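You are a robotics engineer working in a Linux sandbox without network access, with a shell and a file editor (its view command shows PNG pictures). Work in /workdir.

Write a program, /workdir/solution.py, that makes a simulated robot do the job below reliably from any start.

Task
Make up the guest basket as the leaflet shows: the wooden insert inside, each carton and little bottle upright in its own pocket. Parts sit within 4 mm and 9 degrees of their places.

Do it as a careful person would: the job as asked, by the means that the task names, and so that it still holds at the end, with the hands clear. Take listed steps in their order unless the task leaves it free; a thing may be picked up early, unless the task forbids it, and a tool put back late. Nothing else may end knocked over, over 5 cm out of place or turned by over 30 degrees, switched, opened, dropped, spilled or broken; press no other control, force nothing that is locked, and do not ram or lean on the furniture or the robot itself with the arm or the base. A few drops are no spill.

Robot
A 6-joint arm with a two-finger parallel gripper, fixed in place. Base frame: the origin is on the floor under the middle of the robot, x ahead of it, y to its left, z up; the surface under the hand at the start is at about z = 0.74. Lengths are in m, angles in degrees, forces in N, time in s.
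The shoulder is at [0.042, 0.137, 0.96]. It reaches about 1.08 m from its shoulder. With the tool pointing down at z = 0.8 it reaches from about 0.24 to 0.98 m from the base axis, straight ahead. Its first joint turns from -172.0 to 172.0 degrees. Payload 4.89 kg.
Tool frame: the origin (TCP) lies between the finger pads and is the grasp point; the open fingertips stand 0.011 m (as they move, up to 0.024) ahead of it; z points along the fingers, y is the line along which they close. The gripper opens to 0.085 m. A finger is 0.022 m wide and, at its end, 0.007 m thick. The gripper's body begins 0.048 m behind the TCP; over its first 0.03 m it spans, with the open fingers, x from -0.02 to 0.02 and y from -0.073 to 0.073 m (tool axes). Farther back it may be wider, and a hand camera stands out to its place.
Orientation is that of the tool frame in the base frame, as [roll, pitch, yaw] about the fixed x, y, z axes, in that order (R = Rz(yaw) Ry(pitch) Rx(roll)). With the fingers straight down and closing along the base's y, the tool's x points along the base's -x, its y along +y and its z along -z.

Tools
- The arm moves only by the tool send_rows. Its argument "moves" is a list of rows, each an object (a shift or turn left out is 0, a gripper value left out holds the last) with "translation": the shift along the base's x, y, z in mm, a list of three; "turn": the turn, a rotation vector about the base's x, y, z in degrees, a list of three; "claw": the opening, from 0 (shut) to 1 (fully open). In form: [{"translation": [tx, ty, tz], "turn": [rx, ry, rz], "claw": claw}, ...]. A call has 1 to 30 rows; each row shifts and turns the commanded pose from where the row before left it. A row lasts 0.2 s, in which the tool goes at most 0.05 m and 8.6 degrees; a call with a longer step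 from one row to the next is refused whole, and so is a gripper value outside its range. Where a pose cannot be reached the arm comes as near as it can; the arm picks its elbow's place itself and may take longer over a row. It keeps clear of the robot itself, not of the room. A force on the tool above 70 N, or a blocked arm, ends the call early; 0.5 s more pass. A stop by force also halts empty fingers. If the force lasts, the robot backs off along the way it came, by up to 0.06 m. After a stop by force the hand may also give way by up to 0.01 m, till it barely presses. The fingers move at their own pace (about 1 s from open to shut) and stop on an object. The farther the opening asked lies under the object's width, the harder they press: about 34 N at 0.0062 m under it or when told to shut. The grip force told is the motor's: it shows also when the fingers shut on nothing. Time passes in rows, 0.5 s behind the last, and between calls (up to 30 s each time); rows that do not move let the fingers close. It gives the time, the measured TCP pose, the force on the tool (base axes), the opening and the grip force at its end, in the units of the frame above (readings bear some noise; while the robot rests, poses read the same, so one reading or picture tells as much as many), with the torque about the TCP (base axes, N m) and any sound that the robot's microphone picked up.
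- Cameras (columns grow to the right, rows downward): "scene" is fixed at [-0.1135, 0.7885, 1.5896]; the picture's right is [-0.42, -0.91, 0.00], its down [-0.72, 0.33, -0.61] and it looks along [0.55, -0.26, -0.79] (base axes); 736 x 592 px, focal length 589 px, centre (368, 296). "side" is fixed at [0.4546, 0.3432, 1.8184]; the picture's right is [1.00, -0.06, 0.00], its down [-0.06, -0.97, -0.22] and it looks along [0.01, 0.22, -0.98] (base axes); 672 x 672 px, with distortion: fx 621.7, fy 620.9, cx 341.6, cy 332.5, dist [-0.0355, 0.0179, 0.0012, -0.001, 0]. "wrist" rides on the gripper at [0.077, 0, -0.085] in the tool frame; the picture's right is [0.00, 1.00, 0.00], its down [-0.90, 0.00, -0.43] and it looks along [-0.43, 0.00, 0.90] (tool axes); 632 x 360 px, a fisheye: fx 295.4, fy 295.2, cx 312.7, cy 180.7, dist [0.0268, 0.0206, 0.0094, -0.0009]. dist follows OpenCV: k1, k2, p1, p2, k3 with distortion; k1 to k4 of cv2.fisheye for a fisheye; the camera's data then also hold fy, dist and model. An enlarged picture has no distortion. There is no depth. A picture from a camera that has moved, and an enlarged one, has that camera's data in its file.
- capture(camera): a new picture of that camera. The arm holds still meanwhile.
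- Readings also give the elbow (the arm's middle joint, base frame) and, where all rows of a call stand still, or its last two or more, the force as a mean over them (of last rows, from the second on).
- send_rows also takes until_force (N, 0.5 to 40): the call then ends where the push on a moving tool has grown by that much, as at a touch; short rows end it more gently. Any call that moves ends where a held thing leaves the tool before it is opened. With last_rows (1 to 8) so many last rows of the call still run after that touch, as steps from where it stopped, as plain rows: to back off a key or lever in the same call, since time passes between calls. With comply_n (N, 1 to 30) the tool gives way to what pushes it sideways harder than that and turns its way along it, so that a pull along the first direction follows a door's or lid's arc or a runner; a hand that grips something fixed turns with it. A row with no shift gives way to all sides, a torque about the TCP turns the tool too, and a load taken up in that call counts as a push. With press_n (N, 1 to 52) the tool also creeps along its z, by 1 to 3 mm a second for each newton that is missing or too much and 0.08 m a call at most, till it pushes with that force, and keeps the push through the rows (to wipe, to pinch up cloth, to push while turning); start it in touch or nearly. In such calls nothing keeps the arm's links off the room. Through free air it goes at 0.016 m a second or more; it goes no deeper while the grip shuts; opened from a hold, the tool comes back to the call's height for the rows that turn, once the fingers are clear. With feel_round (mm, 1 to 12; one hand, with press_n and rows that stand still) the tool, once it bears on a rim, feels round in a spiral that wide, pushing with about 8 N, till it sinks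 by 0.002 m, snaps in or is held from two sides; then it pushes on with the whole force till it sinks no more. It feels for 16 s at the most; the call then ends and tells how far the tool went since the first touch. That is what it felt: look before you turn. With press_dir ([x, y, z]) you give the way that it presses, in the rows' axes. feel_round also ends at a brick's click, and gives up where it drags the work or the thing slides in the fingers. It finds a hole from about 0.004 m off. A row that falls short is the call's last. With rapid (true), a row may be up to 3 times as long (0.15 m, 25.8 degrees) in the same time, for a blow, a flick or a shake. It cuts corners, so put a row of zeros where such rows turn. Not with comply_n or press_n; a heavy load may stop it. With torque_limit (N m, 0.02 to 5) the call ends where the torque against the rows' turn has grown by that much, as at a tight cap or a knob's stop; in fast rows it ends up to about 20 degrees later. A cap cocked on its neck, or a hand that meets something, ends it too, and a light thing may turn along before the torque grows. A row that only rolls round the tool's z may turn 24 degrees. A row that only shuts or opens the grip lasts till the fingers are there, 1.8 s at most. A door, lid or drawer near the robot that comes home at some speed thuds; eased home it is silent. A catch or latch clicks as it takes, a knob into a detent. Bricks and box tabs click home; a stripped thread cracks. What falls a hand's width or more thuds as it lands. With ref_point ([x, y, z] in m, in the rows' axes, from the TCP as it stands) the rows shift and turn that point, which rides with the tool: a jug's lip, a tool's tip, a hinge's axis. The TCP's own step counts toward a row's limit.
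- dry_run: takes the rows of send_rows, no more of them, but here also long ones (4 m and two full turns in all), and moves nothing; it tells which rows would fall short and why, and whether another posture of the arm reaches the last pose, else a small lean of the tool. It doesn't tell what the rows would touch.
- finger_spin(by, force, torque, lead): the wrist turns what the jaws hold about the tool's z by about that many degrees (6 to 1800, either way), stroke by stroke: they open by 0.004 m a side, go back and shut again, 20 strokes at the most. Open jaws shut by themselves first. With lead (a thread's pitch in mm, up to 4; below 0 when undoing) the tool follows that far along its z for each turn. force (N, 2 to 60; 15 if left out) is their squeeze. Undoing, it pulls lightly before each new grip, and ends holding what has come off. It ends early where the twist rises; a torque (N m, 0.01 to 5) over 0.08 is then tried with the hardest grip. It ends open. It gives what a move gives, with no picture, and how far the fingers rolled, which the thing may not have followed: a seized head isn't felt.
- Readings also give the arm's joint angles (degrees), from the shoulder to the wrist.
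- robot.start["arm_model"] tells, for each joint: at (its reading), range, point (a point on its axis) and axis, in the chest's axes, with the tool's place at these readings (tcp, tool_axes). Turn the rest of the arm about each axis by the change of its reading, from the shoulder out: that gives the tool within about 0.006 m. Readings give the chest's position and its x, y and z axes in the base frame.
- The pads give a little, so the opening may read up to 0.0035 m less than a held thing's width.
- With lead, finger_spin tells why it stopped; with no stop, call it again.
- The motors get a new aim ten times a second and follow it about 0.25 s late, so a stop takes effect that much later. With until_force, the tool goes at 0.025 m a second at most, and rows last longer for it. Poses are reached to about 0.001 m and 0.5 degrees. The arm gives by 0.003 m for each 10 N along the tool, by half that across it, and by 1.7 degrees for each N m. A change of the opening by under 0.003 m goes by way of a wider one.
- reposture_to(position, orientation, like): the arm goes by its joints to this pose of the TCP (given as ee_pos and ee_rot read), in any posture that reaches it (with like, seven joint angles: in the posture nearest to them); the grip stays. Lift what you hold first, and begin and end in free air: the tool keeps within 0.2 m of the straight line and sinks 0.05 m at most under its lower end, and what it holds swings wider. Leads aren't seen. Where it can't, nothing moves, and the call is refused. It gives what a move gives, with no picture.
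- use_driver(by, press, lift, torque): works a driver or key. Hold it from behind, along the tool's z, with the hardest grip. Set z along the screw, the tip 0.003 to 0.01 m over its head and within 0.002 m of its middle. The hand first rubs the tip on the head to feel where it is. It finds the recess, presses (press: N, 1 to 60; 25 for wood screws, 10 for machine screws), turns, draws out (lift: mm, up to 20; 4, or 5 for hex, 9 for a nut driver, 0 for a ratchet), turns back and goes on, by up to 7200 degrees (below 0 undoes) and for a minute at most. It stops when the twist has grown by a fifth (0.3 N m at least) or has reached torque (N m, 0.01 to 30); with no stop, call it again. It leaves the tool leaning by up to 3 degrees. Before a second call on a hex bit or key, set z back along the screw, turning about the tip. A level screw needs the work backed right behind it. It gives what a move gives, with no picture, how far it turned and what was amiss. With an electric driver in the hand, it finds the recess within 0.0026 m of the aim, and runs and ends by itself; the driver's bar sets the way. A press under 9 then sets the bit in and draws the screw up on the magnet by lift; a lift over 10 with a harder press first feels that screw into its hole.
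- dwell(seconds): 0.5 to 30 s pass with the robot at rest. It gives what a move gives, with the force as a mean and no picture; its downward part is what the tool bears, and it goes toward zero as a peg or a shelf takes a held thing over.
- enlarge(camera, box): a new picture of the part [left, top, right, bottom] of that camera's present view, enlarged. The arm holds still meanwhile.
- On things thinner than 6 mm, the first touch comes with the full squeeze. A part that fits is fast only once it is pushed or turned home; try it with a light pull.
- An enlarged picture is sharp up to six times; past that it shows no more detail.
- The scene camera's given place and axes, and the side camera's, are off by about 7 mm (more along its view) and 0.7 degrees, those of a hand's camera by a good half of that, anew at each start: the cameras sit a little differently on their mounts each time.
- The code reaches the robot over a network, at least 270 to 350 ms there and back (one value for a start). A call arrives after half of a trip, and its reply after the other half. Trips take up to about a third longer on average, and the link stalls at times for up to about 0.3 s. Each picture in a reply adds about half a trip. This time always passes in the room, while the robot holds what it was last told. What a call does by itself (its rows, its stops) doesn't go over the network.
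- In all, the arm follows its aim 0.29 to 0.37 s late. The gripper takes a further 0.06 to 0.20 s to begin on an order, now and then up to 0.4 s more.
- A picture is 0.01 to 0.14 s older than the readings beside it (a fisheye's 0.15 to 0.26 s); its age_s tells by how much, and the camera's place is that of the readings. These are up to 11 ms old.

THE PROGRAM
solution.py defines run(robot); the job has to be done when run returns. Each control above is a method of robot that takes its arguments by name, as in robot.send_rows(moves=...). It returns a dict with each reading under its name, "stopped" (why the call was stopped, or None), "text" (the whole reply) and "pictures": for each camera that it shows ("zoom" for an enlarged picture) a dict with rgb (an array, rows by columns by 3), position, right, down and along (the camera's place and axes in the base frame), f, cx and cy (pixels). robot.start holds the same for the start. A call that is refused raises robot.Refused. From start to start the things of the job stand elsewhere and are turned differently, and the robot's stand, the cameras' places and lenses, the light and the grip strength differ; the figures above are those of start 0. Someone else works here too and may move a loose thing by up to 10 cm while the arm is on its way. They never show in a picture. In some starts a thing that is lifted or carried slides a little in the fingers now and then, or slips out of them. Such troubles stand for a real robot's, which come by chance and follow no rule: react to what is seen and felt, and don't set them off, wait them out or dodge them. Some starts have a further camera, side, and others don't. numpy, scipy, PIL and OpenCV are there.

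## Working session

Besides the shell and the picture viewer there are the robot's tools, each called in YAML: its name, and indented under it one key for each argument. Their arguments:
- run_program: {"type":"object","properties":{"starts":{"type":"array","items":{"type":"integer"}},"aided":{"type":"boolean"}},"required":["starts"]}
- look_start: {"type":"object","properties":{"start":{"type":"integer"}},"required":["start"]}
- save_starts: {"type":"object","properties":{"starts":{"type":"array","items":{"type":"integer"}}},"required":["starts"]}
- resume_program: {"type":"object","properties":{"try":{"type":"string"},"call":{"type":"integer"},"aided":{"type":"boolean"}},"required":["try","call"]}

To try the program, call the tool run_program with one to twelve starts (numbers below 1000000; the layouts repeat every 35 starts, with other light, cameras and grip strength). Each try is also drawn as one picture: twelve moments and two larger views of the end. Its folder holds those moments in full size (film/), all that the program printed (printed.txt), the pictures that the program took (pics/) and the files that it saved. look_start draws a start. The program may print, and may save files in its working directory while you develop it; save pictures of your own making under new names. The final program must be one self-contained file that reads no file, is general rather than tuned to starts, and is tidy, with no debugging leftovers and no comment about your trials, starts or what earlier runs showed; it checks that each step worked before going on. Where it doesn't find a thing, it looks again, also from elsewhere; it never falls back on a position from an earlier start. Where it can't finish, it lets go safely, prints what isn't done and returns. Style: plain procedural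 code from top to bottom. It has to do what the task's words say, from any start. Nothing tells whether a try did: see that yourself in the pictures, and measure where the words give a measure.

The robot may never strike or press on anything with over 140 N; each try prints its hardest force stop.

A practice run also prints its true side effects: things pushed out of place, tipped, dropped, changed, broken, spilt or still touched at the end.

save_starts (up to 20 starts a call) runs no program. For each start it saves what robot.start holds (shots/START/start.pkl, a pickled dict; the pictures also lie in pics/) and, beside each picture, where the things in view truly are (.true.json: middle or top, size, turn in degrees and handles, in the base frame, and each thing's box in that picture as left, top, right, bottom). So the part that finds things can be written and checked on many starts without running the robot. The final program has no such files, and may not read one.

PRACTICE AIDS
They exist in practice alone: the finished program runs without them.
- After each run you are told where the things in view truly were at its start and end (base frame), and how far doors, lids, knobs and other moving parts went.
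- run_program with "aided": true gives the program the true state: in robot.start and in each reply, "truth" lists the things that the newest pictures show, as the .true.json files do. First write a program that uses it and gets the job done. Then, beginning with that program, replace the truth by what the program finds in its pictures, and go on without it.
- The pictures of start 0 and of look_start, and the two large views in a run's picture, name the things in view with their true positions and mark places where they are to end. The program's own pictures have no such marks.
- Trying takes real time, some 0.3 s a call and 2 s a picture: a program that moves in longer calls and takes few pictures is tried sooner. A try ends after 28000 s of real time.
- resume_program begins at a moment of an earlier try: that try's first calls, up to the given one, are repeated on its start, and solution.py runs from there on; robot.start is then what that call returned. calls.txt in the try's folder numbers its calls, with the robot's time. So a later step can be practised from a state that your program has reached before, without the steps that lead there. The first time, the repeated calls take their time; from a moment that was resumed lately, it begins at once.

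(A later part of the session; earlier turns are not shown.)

run_program:
  starts: [0]
  aided: true

```text
start 0: the program ran to its end; ended at 8 s after 14 calls; force stops 0; side effects: none; picture: runs/004_start0/film.png
truly, at the start (base frame, m): guest basket middle [0.331, 0.509, 0.784], turned 42.0 degrees; wooden insert middle [0.551, 0.697, 0.773], turned 168.0 degrees; guest soap carton middle [0.795, 0.534, 0.766], turned -25.0 degrees; shower cap carton middle [0.801, 0.309, 0.776], turned 144.0 degrees; dental kit carton middle [0.566, 0.417, 0.748], turned 28.0 degrees; comb carton middle [0.671, 0.501, 0.748], turned 16.0 degrees; guest shampoo miniature middle [0.312, 0.728, 0.767], turned 72.0 degrees; guest conditioner miniature middle [0.38, 0.761, 0.767], turned 102.0 degrees; guest bath gel miniature middle [0.177, 0.841, 0.767], turned -32.0 degrees; guest lotion miniature middle [0.218, 0.881, 0.767], turned -39.0 degrees
truly, at the end (base frame, m): guest basket middle [0.331, 0.509, 0.784], turned 42.0 degrees; wooden insert middle [0.551, 0.697, 0.773], turned 168.0 degrees; guest soap carton middle [0.795, 0.534, 0.766], turned -25.0 degrees; shower cap carton middle [0.801, 0.309, 0.776], turned 144.0 degrees; dental kit carton middle [0.566, 0.417, 0.748], turned 28.0 degrees; comb carton middle [0.671, 0.501, 0.748], turned 16.0 degrees; guest shampoo miniature middle [0.312, 0.728, 0.767], turned 72.0 degrees; guest conditioner miniature middle [0.38, 0.761, 0.767], turned 102.0 degrees; guest bath gel miniature middle [0.177, 0.841, 0.767], turned -32.0 degrees; guest lotion miniature middle [0.218, 0.881, 0.767], turned -39.0 degrees
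15, -0.9742, -0.2173]), 'along': array([ 0.0137,  0.2169, -0.9761]), 'f': 3734.9, 'cx': -108.7, 'cy': 1470.9, 'age_s': 0.106, 'rgb': (672, 672, 3)}
[410, 135, 520, 245] {'position': array([0.4546, 0.3432, 1.8184]), 'right': array([ 0.998, -0.063,  0.   ]), 'down': array([-0.0615, -0.9742, -0.2173]), 'along': array([ 0.0137,  0.2169, -0.9761]), 'f': 3743.1, 'cx': -411.6, 'cy': 1200.2, 'age_s': 0.1, 'rgb': (672, 672, 3)}
[470, 180, 580, 290] {'position': array([0.4546, 0.3432, 1.8184]), 'right': array([ 0.998, -0.063,  0.   ]), 'down': array([-0.0615, -0.9742, -0.2173]), 'along': array([ 0.0137,  0.2169, -0.9761]), 'f': 3737.6, 'cx': -773.9, 'cy': 927.5, 'age_s': 0.095, 'rgb': (672, 672, 3)}
[330, 215, 442, 327] {'position': array([0.4546, 0.3432, 1.8184]), 'right': array([ 0.998, -0.063,  0.   ]), 'down': array([-0.0615, -0.9742, -0.2173]), 'along': array([ 0.0137,  0.2169, -0.9761]), 'f': 3713.0, 'cx': 69.9, 'cy': 704.9, 'age_s': 0.103, 'rgb': (672, 672, 3)}
[185, 290, 345, 450] {'position': array([0.4546, 0.3432, 1.8184]), 'right': array([ 0.998, -0.063,  0.   ]), 'down': array([-0.0615, -0.9742, -0.2173]), 'along': array([ 0.0137,  0.2169, -0.9761]), 'f': 2601.9, 'cx': 657.2, 'cy': 178.5, 'age_s': 0.107, 'rgb': (672, 672, 3)}
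[160, 160, 305, 280] {'position': array([0.4546, 0.3432, 1.8184]), 'right': array([ 0.998, -0.063,  0.   ]), 'down': array([-0.0615, -0.9742, -0.2173]), 'along': array([ 0.0137,  0.2169, -0.9761]), 'f': 2862.4, 'cx': 840.3, 'cy': 857.0, 'age_s': 0.098, 'rgb': (672, 672, 3)}
[360, 310, 500, 490] {'position': array([0.4546, 0.3432, 1.8184]), 'right': array([ 0.998, -0.063,  0.   ]), 'down': array([-0.0615, -0.9742, -0.2173]), 'along': array([ 0.0137,  0.2169, -0.9761]), 'f': 2309.8, 'cx': 6.1, 'cy': 83.9, 'age_s': 0.106, 'rgb': (672, 672, 3)}
[505, 325, 565, 375] {'position': array([0.4546, 0.3432, 1.8184]), 'right': array([ 0.998, -0.063,  0.   ]), 'down': array([-0.0615, -0.9742, -0.2173]), 'along': array([ 0.0137,  0.2169, -0.9761]), 'f': 6885.4, 'cx': -1815.9, 'cy': 142.1, 'age_s': 0.083, 'rgb': (672, 672, 3)}
[525, 455, 590, 505] {'position': array([0.4546, 0.3432, 1.8184]), 'right': array([ 0.998, -0.063,  0.   ]), 'down': array([-0.0615, -0.9742, -0.2173]), 'along': array([ 0.0137,  0.2169, -0.9761]), 'f': 6310.1, 'cx': -1870.3, 'cy': -1171.1, 'age_s': 0.078, 'rgb': (672, 672, 3)}
10.15 times; it has an f, cx and cy of its own
dict_keys(['stopped', 'text', '10.15 times; it has an f, cx and cy of its own', 'truth', 'pictures'])
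```

```bash
cd /workdir; ls runs/004_start0 runs/004_start0/pics; cat > tmp/tile.py <<'E'
import sys, cv2, numpy as np
out=sys.argv[1]; cols=int(sys.argv[2]); sc=float(sys.argv[3])
ims=[cv2.imread(f) for f in sys.argv[4:]]
ims=[cv2.resize(i,None,fx=sc,fy=sc,interpolation=cv2.INTER_AREA if sc<1 else cv2.INTER_CUBIC) for i in ims]
h=max(i.shape[0] for i in ims); w=max(i.shape[1] for i in ims)
rows=(len(ims)+cols-1)//cols
M=np.zeros((rows*h,cols*w,3),np.uint8)
for k,i in enumerate(ims):
    cv2.putText(i,sys.argv[4+k].split('/')[-1][:14],(3,14),0,0.5,(0,255,255),1)
    M[k//cols*h:k//cols*h+i.shape[0],k%cols*w:k%cols*w+i.shape[1]]=i
cv2.imwrite(out,M)
E
cd runs/004_start0/pics; L=$(ls *zoom*.png); echo $L; python3 /workdir/tmp/tile.py /workdir/tmp/a.jpg 3 1 $(ls *zoom*.png | sed -n 2,7p);  python3 /workdir/tmp/tile.py /workdir/tmp/b.jpg 3 1 $(ls *zoom*.png | sed -n 8,13p)
```

```text
runs/004_start0:
calls.txt
film
film.png
pics
printed.txt
solution.py

runs/004_start0/pics:
000_scene.json
000_scene.png
000_side.json
000_side.png
000_wrist.json
000_wrist.png
001_zoom.json
001_zoom.png
002_zoom.json
002_zoom.png
003_zoom.json
003_zoom.png
004_zoom.json
004_zoom.png
005_zoom.json
005_zoom.png
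006_zoom.json
006_zoom.png
007_zoom.json
007_zoom.png
008_zoom.json
008_zoom.png
009_zoom.json
009_zoom.png
010_zoom.json
010_zoom.png
012_zoom.json
012_zoom.png
013_zoom.json
013_zoom.png
014_zoom.json
014_zoom.png
015_zoom.json
015_zoom.png
001_zoom.png 002_zoom.png 003_zoom.png 004_zoom.png 005_zoom.png 006_zoom.png 007_zoom.png 008_zoom.png 009_zoom.png 010_zoom.png 012_zoom.png 013_zoom.png 014_zoom.png 015_zoom.png
```

View /workdir/tmp/a.jpg

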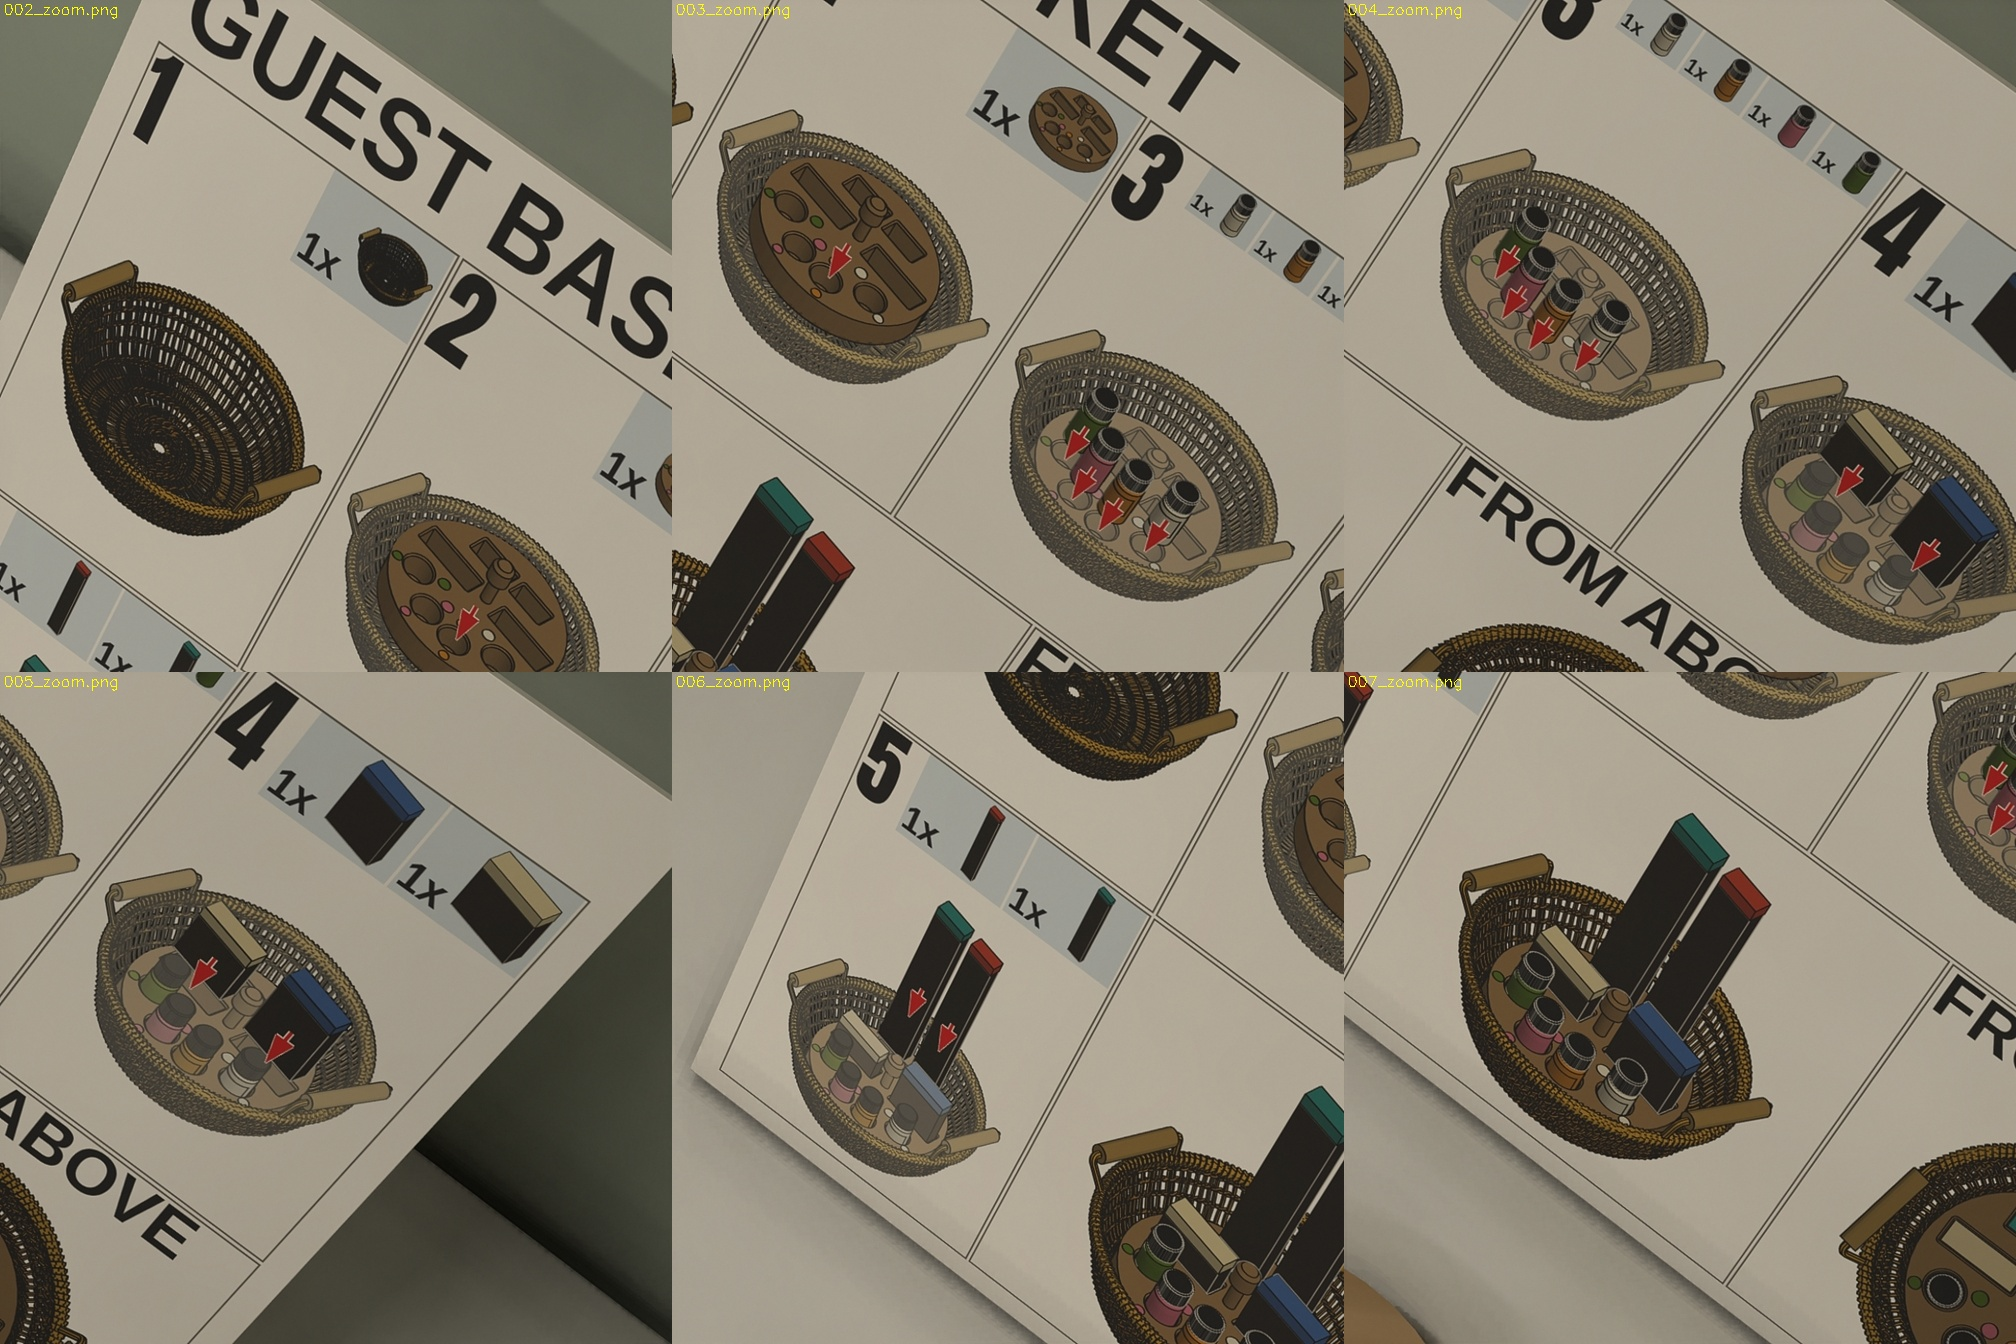

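View /workdir/tmp/b.jpg

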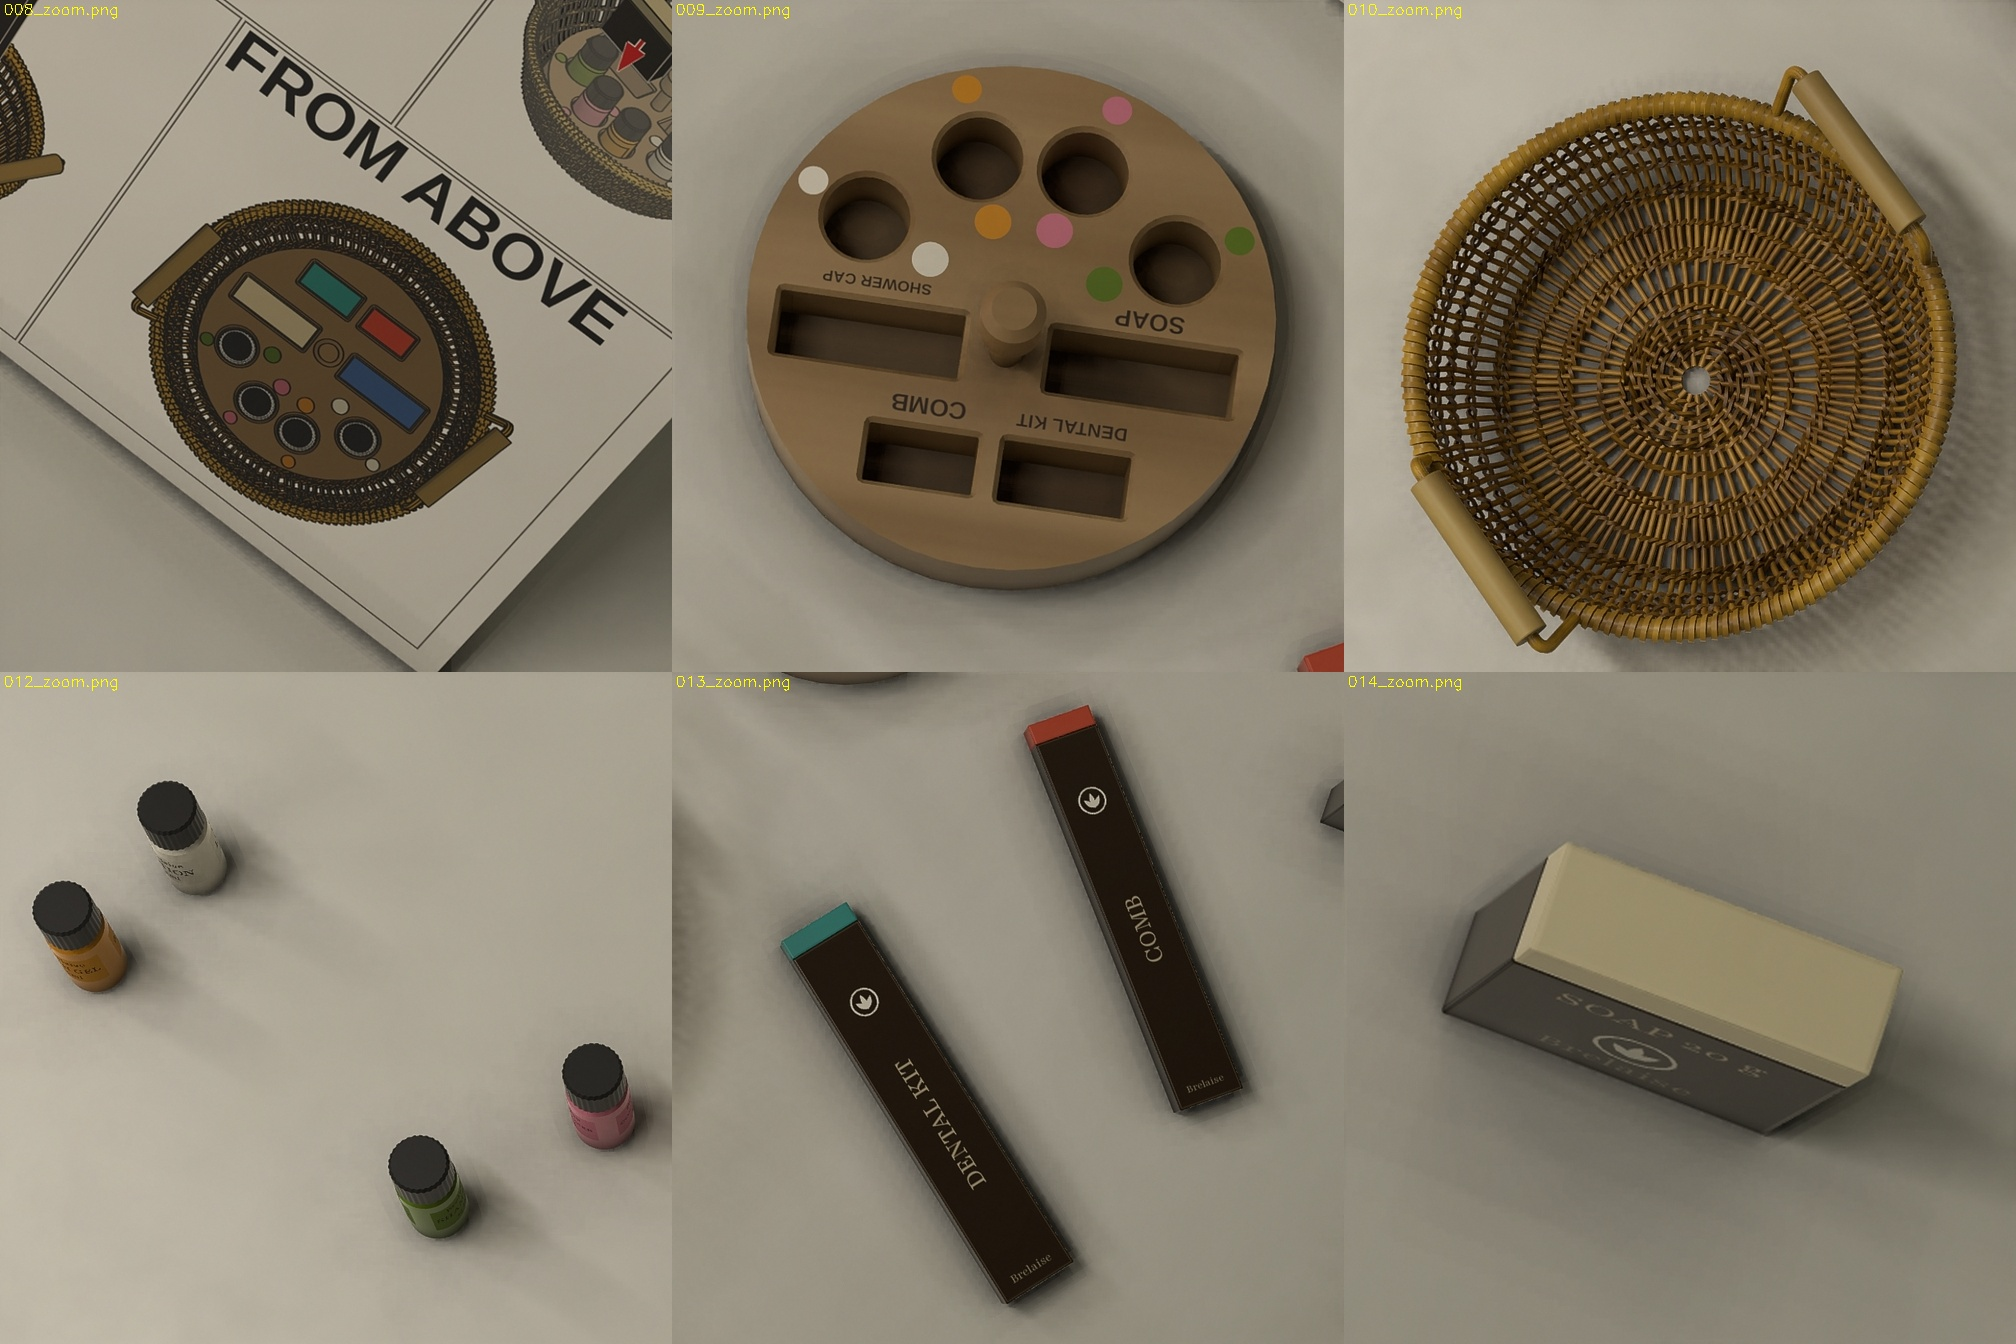

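```bash
cd /workdir; cat > tmp/stat.py <<'E'
import pickle, json, numpy as np
np.set_printoptions(precision=3,suppress=True,linewidth=200)
allT=[]
for i in range(35):
    s=pickle.load(open(f'shots/{i}/start.pkl','rb'))
    P=s['pictures']; T={}
    vis={}
    for c in P:
        th=json.load(open(f'shots/{i}/pics/000_{c}.true.json'))['things']
        vis[c]=len(th)
        for t in th: T[t['name']]=t
    allT.append(T)
    b=T['guest basket']; bc=np.array(b['centre'][:2])
    rs={n:np.hypot(t['centre'][0]-0.06,t['centre'][1]) for n,t in T.items()}
    az={n:np.degrees(np.arctan2(t['centre'][1],t['centre'][0]-.06)) for n,t in T.items()}
    print(i,vis,len(T),'basket r %.2f az %.0f yaw %.0f rel %.0f'%(rs['guest basket'],az['guest basket'],b['yaw'],(b['yaw']-az['guest basket']+180)%360-180),'r %.2f-%.2f az %.0f-%.0f'%(min(rs.values()),max(rs.values()),min(az.values()),max(az.values())),'tilts',[t['tilt'] for t in T.values() if t['tilt'] not in (0,)],'z',b['foot_top_z'][0], 'long yaw',T['dental kit carton']['yaw'],T['comb carton']['yaw'], s['ee_pos'])
print({n:set(tuple(T[n]['size']) for T in allT if n in T) for n in allT[0]})
print(set(n for T in allT for n in T))
# gaps
from itertools import combinations
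def outline(t):
    c=np.array(t['centre'][:2]); s=t['size']; a=np.radians(t['yaw']); R=np.array([[np.cos(a),-np.sin(a)],[np.sin(a),np.cos(a)]])
    if 'carton' in t['name']:
        w,h=(s[0],s[1]) if t['tilt']==0 else (s[0],s[2])
        u=np.linspace(-1,1,40); p=np.vstack([np.c_[u*w/2,u*0+h/2],np.c_[u*w/2,u*0-h/2],np.c_[u*0+w/2,u*h/2],np.c_[u*0-w/2,u*h/2]])
    else:
        u=np.linspace(0,6.283,120); p=np.c_[np.cos(u)*s[0]/2,np.sin(u)*s[1]/2]
    return p@R.T+c
G={}
for i,T in enumerate(allT):
    for a,b in combinations(sorted(T),2):
        d=np.linalg.norm(outline(T[a])[:,None]-outline(T[b])[None],axis=2).min()
        k=tuple(sorted(x.replace('guest ','').split()[-1] if 'mini' in x else x for x in (a,b)))
        G.setdefault(k,[]).append((round(d*1000),i))
for k,v in G.items(): print(k,sorted(v)[:4])
E
python3 tmp/stat.py
```

```text
0 {'scene': 10, 'wrist': 10, 'side': 10} 10 basket r 0.58 az 62 yaw 42 rel -20 r 0.58-0.91 az 23-82 tilts [90, 90] z 0.74 long yaw 28.0 16.0 [0.5865, 0.2034, 1.0417]
1 {'scene': 10, 'wrist': 10, 'side': 10} 10 basket r 0.73 az 56 yaw -42 rel -98 r 0.54-0.83 az 31-90 tilts [90, 90] z 0.74 long yaw 54.0 38.0 [0.2323, 0.3934, 1.0891]
2 {'scene': 10, 'wrist': 10, 'side': 10} 10 basket r 0.79 az 51 yaw -42 rel -93 r 0.59-0.98 az 29-82 tilts [90, 90] z 0.74 long yaw 32.0 48.0 [0.4671, 0.3477, 1.0783]
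3 {'scene': 10, 'wrist': 10, 'side': 10} 10 basket r 0.73 az 50 yaw -26 rel -76 r 0.49-0.87 az 22-79 tilts [90, 90] z 0.74 long yaw 58.0 53.0 [0.3488, 0.4006, 1.1084]
4 {'scene': 10, 'wrist': 10, 'side': 10} 10 basket r 0.60 az 66 yaw 138 rel 72 r 0.60-0.95 az 38-87 tilts [90, 90] z 0.74 long yaw 75.0 41.0 [-0.0235, 0.5203, 1.088]
5 {'scene': 10, 'wrist': 10, 'side': 10} 10 basket r 0.82 az 49 yaw 119 rel 70 r 0.57-1.00 az 25-71 tilts [90, 90] z 0.74 long yaw 48.0 45.0 [0.5601, 0.0198, 1.0764]
6 {'scene': 10, 'wrist': 10, 'side': 10} 10 basket r 0.67 az 48 yaw -49 rel -97 r 0.51-0.84 az 22-81 tilts [90, 90] z 0.74 long yaw 38.0 30.0 [0.4552, 0.1988, 1.0929]
7 {'scene': 10, 'wrist': 10, 'side': 10} 10 basket r 0.73 az 43 yaw -46 rel -89 r 0.54-0.91 az 19-69 tilts [90, 90] z 0.74 long yaw 70.0 24.0 [0.0633, 0.5761, 1.0627]
8 {'scene': 10, 'wrist': 10, 'side': 10} 10 basket r 0.67 az 45 yaw -34 rel -79 r 0.45-0.79 az 12-80 tilts [90, 90] z 0.74 long yaw 31.0 51.0 [0.4976, 0.1061, 1.0777]
9 {'scene': 10, 'wrist': 10, 'side': 10} 10 basket r 0.71 az 52 yaw -42 rel -94 r 0.48-0.95 az 26-87 tilts [90, 90] z 0.74 long yaw 49.0 58.0 [0.21, 0.4796, 1.1028]
10 {'scene': 10, 'wrist': 10, 'side': 10} 10 basket r 0.56 az 53 yaw -139 rel 168 r 0.54-0.89 az 28-91 tilts [90, 90] z 0.74 long yaw 45.0 61.0 [0.3709, 0.2852, 1.0148]
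11 {'scene': 10, 'wrist': 10, 'side': 10} 10 basket r 0.50 az 60 yaw -136 rel 164 r 0.50-0.99 az 31-82 tilts [90, 90] z 0.74 long yaw 14.0 61.0 [0.0021, 0.5864, 1.0897]
12 {'scene': 10, 'wrist': 10, 'side': 10} 10 basket r 0.75 az 46 yaw -134 rel -180 r 0.57-1.01 az 15-69 tilts [90, 90] z 0.74 long yaw 42.0 46.0 [0.5095, 0.3733, 1.0468]
13 {'scene': 10, 'wrist': 10, 'side': 10} 10 basket r 0.67 az 61 yaw -43 rel -104 r 0.51-0.94 az 36-90 tilts [90, 90] z 0.74 long yaw 33.0 27.0 [0.2025, 0.5247, 1.0842]
14 {'scene': 10, 'wrist': 10, 'side': 10} 10 basket r 0.65 az 51 yaw -135 rel 174 r 0.47-0.85 az 26-84 tilts [90, 90] z 0.74 long yaw 29.0 73.0 [0.5557, 0.0702, 1.0556]
15 {'scene': 10, 'wrist': 10, 'side': 10} 10 basket r 0.73 az 48 yaw 46 rel -2 r 0.62-0.90 az 23-81 tilts [90, 90] z 0.74 long yaw 73.0 48.0 [0.4482, 0.3868, 1.0867]
16 {'scene': 10, 'wrist': 10, 'side': 10} 10 basket r 0.80 az 47 yaw 43 rel -4 r 0.65-0.94 az 26-79 tilts [90, 90] z 0.74 long yaw 71.0 41.0 [0.4785, 0.2334, 1.0784]
17 {'scene': 10, 'wrist': 10, 'side': 10} 10 basket r 0.73 az 48 yaw -45 rel -93 r 0.55-0.91 az 25-85 tilts [90, 90] z 0.74 long yaw 72.0 41.0 [0.5542, 0.0827, 1.0376]
18 {'scene': 10, 'wrist': 10, 'side': 10} 10 basket r 0.83 az 58 yaw -42 rel -100 r 0.66-0.96 az 33-81 tilts [90, 90] z 0.74 long yaw 49.0 48.0 [0.5761, 0.0844, 1.0306]
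19 {'scene': 10, 'wrist': 10, 'side': 10} 10 basket r 0.61 az 61 yaw -135 rel 164 r 0.53-0.97 az 38-85 tilts [90, 90] z 0.74 long yaw 50.0 29.0 [0.5994, 0.0909, 1.0712]
20 {'scene': 10, 'wrist': 10, 'side': 10} 10 basket r 0.53 az 62 yaw 128 rel 66 r 0.45-0.87 az 34-83 tilts [90, 90] z 0.74 long yaw 48.0 42.0 [0.2513, 0.4703, 1.0473]
21 {'scene': 10, 'wrist': 10, 'side': 10} 10 basket r 0.81 az 55 yaw 26 rel -29 r 0.64-1.06 az 30-80 tilts [90, 90] z 0.74 long yaw 31.0 83.0 [-0.0486, 0.6079, 1.0679]
22 {'scene': 10, 'wrist': 10, 'side': 10} 10 basket r 0.65 az 9 yaw -92 rel -101 r 0.44-0.86 az -20-50 tilts [90, 90] z 0.74 long yaw -34.0 32.0 [0.5376, -0.2643, 1.0207]
23 {'scene': 10, 'wrist': 10, 'side': 10} 10 basket r 0.73 az 51 yaw -50 rel -101 r 0.53-0.88 az 27-86 tilts [90, 90] z 0.74 long yaw 46.0 30.0 [0.3294, 0.3077, 1.0355]
24 {'scene': 10, 'wrist': 10, 'side': 10} 10 basket r 0.77 az 44 yaw -45 rel -89 r 0.57-0.95 az 25-76 tilts [90, 90] z 0.74 long yaw 46.0 17.0 [0.5864, 0.16, 1.0568]
25 {'scene': 10, 'wrist': 10, 'side': 10} 10 basket r 0.74 az 56 yaw -47 rel -103 r 0.50-0.83 az 33-86 tilts [90, 90] z 0.74 long yaw 40.0 52.0 [0.0807, 0.5821, 1.0501]
26 {'scene': 10, 'wrist': 10, 'side': 10} 10 basket r 0.51 az 48 yaw -134 rel 178 r 0.51-0.87 az 25-80 tilts [90, 90] z 0.74 long yaw 48.0 19.0 [0.5282, 0.311, 1.0113]
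27 {'scene': 10, 'wrist': 10, 'side': 10} 10 basket r 0.73 az 59 yaw 39 rel -20 r 0.47-0.97 az 28-83 tilts [90, 90] z 0.74 long yaw 36.0 60.0 [0.3302, 0.4508, 1.0484]
28 {'scene': 10, 'wrist': 10, 'side': 10} 10 basket r 0.70 az -6 yaw 91 rel 97 r 0.44-0.90 az -33-29 tilts [90, 90] z 0.74 long yaw -11.0 -4.0 [0.6287, 0.0283, 1.085]
29 {'scene': 10, 'wrist': 10, 'side': 10} 10 basket r 0.72 az 52 yaw -45 rel -97 r 0.57-0.89 az 30-85 tilts [90, 90] z 0.74 long yaw 48.0 35.0 [0.6076, 0.0738, 1.0499]
30 {'scene': 10, 'wrist': 10, 'side': 10} 10 basket r 0.73 az 49 yaw -44 rel -93 r 0.46-0.97 az 22-76 tilts [90, 90] z 0.74 long yaw 41.0 74.0 [0.0429, 0.529, 1.0707]
31 {'scene': 10, 'wrist': 10, 'side': 10} 10 basket r 0.70 az 28 yaw -45 rel -73 r 0.54-0.84 az 4-59 tilts [90, 90] z 0.74 long yaw 56.0 55.0 [0.4034, 0.3196, 1.0762]
32 {'scene': 10, 'wrist': 10, 'side': 10} 10 basket r 0.74 az 53 yaw -48 rel -101 r 0.50-0.87 az 27-93 tilts [90, 90] z 0.74 long yaw 38.0 39.0 [0.4171, 0.2537, 1.0817]
33 {'scene': 10, 'wrist': 10, 'side': 10} 10 basket r 0.76 az 48 yaw -41 rel -89 r 0.59-1.01 az 21-82 tilts [90, 90] z 0.74 long yaw 31.0 71.0 [0.3278, 0.2986, 1.0937]
34 {'scene': 10, 'wrist': 10, 'side': 10} 10 basket r 0.72 az 48 yaw -46 rel -94 r 0.53-0.86 az 23-75 tilts [90, 90] z 0.74 long yaw 55.0 49.0 [0.4863, 0.0994, 1.0905]
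{'guest basket': {(0.244, 0.221, 0.089)}, 'wooden insert': {(0.158, 0.158, 0.066)}, 'guest soap carton': {(0.054, 0.018, 0.052)}, 'shower cap carton': {(0.054, 0.018, 0.072)}, 'dental kit carton': {(0.036, 0.017, 0.192)}, 'comb carton': {(0.031, 0.016, 0.192)}, 'guest shampoo miniature': {(0.024, 0.024, 0.055)}, 'guest conditioner miniature': {(0.024, 0.024, 0.055)}, 'guest bath gel miniature': {(0.024, 0.024, 0.055)}, 'guest lotion miniature': {(0.024, 0.024, 0.055)}}
{'guest soap carton', 'guest shampoo miniature', 'shower cap carton', 'guest basket', 'guest lotion miniature', 'guest conditioner miniature', 'comb carton', 'wooden insert', 'dental kit carton', 'guest bath gel miniature'}
('comb carton', 'dental kit carton') [(28, 12), (28, 27), (29, 18), (30, 22)]
('comb carton', 'guest basket') [(24, 14), (30, 16), (34, 24), (34, 31)]
('comb carton', 'miniature') [(123, 31), (134, 4), (144, 26), (171, 11)]
('comb carton', 'guest soap carton') [(29, 1), (29, 18), (34, 4), (39, 16)]
('comb carton', 'shower cap carton') [(26, 34), (29, 2), (30, 6), (32, 8)]
('comb carton', 'wooden insert') [(55, 0), (283, 20), (303, 31), (305, 4)]
('dental kit carton', 'guest basket') [(24, 10), (32, 19), (46, 6), (50, 18)]
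('dental kit carton', 'miniature') [(31, 20), (71, 28), (90, 17), (93, 31)]
('dental kit carton', 'guest soap carton') [(30, 2), (37, 12), (38, 5), (53, 6)]
('dental kit carton', 'shower cap carton') [(29, 19), (40, 34), (44, 18), (65, 20)]
('dental kit carton', 'wooden insert') [(108, 0), (313, 1), (318, 11), (320, 10)]
('guest basket', 'miniature') [(26, 26), (33, 30), (36, 27), (37, 34)]
('guest basket', 'guest soap carton') [(31, 10), (33, 23), (34, 32), (35, 14)]
('guest basket', 'shower cap carton') [(17, 31), (26, 29), (31, 7), (39, 25)]
('guest basket', 'wooden insert') [(22, 22), (27, 31), (31, 30), (44, 13)]
('miniature', 'miniature') [(27, 9), (30, 5), (31, 13), (33, 0)]
('guest soap carton', 'miniature') [(21, 32), (97, 7), (108, 30), (112, 32)]
('miniature', 'shower cap carton') [(32, 20), (37, 25), (58, 25), (64, 4)]
('miniature', 'wooden insert') [(29, 13), (30, 28), (40, 12), (49, 14)]
('guest soap carton', 'shower cap carton') [(33, 10), (54, 13), (55, 28), (65, 16)]
('guest soap carton', 'wooden insert') [(73, 26), (173, 10), (184, 32), (186, 0)]
('shower cap carton', 'wooden insert') [(107, 31), (151, 29), (157, 7), (204, 26)]
```

```bash
cd /workdir; cat >> tmp/stat.py <<'E'
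print('-----')
for i,T in enumerate(allT):
    far=[(n,round(float(np.hypot(t['centre'][0]-0.06,t['centre'][1])),3)) for n,t in T.items() if np.hypot(t['centre'][0]-0.06,t['centre'][1])>0.9]
    print(i,far)
for i in range(35):
    s=pickle.load(open(f'shots/{i}/start.pkl','rb'))
    am=s['arm_model']
    if i<3: print(am)
E
python3 tmp/stat.py | sed -n '/-----/,$p'
```

```text
-----
0 [('guest soap carton', 0.909)]
1 []
2 [('guest conditioner miniature', 0.977), ('guest lotion miniature', 0.96)]
3 []
4 [('wooden insert', 0.952), ('guest shampoo miniature', 0.9), ('guest bath gel miniature', 0.936)]
5 [('wooden insert', 1.004), ('shower cap carton', 0.902)]
6 []
7 [('guest lotion miniature', 0.911)]
8 []
9 [('guest bath gel miniature', 0.947)]
10 []
11 [('shower cap carton', 0.99)]
12 [('guest lotion miniature', 1.008)]
13 [('guest shampoo miniature', 0.937), ('guest lotion miniature', 0.925)]
14 []
15 []
16 [('wooden insert', 0.94), ('shower cap carton', 0.938)]
17 [('guest soap carton', 0.907), ('shower cap carton', 0.904)]
18 [('wooden insert', 0.958), ('guest conditioner miniature', 0.915)]
19 [('guest soap carton', 0.966)]
20 []
21 [('wooden insert', 0.969), ('shower cap carton', 1.056), ('guest conditioner miniature', 0.944)]
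22 []
23 []
24 [('wooden insert', 0.949), ('guest soap carton', 0.938)]
25 []
26 []
27 [('wooden insert', 0.97), ('guest bath gel miniature', 0.916)]
28 []
29 []
30 [('guest shampoo miniature', 0.973)]
31 []
32 []
33 [('wooden insert', 1.007), ('guest soap carton', 0.907), ('shower cap carton', 0.94)]
34 []
{'at': [7.38, 9.23, 0.0, 94.93, 104.15, 89.99, 7.39], 'range': [[-170.0, 170.0], [-95.0, 112.0], [0.0, 0.0], [2.0, 164.0], [-66.0, 273.0], [-170.0, 170.0], [-175.0, 175.0]], 'point': [[0.06, 0.0, 0.0], [0.0423, 0.1369, 0.0], [0.0423, 0.1369, 0.0], [0.1267, 0.0157, 0.4195], [0.5036, 0.0645, 0.3236], [0.4873, 0.1905, 0.3236], [0.5865, 0.2033, 0.2236]], 'axis': [[0.0, 0.0, 1.0], [-0.1285, 0.9917, 0.0], [0.0, 0.0, 0.0], [-0.1285, 0.9917, 0.0], [0.1285, -0.9917, 0.0], [-0.9917, -0.1285, 0.0001], [-0.0001, 0.0001, -1.0]], 'slides': [False, False, False, False, False, False, False], 'tcp': [0.5865, 0.2034, 0.0816], 'tool_axes': [[-1.0, 0.0002, 0.0001], [0.0002, 1.0, 0.0001], [-0.0001, 0.0001, -1.0]]}
{'at': [48.17, -11.02, 0.0, 107.78, 96.76, 90.0, 48.17], 'range': [[-170.0, 170.0], [-95.0, 112.0], [0.0, 0.0], [2.0, 164.0], [-66.0, 273.0], [-170.0, 170.0], [-175.0, 175.0]], 'point': [[0.06, 0.0, 0.0], [-0.0428, 0.092, 0.0], [-0.0428, 0.092, 0.0], [0.0006, -0.0559, 0.4172], [0.2602, 0.2342, 0.371], [0.1656, 0.3189, 0.371], [0.2323, 0.3934, 0.271]], 'axis': [[0.0, 0.0, 1.0], [-0.7451, 0.6669, 0.0], [0.0, 0.0, 0.0], [-0.7451, 0.6669, 0.0], [0.7451, -0.6669, 0.0], [-0.6669, -0.7451, 0.0], [0.0, 0.0, -1.0]], 'slides': [False, False, False, False, False, False, False], 'tcp': [0.2323, 0.3934, 0.129], 'tool_axes': [[-1.0, 0.0, 0.0], [0.0, 1.0, 0.0], [0.0, 0.0, -1.0]]}
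{'at': [26.0, 4.25, 0.0, 95.07, 99.32, 90.0, 26.0], 'range': [[-170.0, 170.0], [-95.0, 112.0], [0.0, 0.0], [2.0, 164.0], [-66.0, 273.0], [-170.0, 170.0], [-175.0, 175.0]], 'point': [[0.06, 0.0, 0.0], [-0.0005, 0.124, 0.0], [-0.0005, 0.124, 0.0], [0.0853, 0.0201, 0.4238], [0.433, 0.1897, 0.3603], [0.3773, 0.3038, 0.3603], [0.4672, 0.3476, 0.2603]], 'axis': [[0.0, 0.0, 1.0], [-0.4383, 0.8988, 0.0], [0.0, 0.0, 0.0], [-0.4383, 0.8988, 0.0], [0.4383, -0.8988, 0.0], [-0.8988, -0.4383, 0.0], [0.0, 0.0, -1.0]], 'slides': [False, False, False, False, False, False, False], 'tcp': [0.4672, 0.3476, 0.1183], 'tool_axes': [[-1.0, 0.0, 0.0], [0.0, 1.0, 0.0], [0.0, 0.0, -1.0]]}
```

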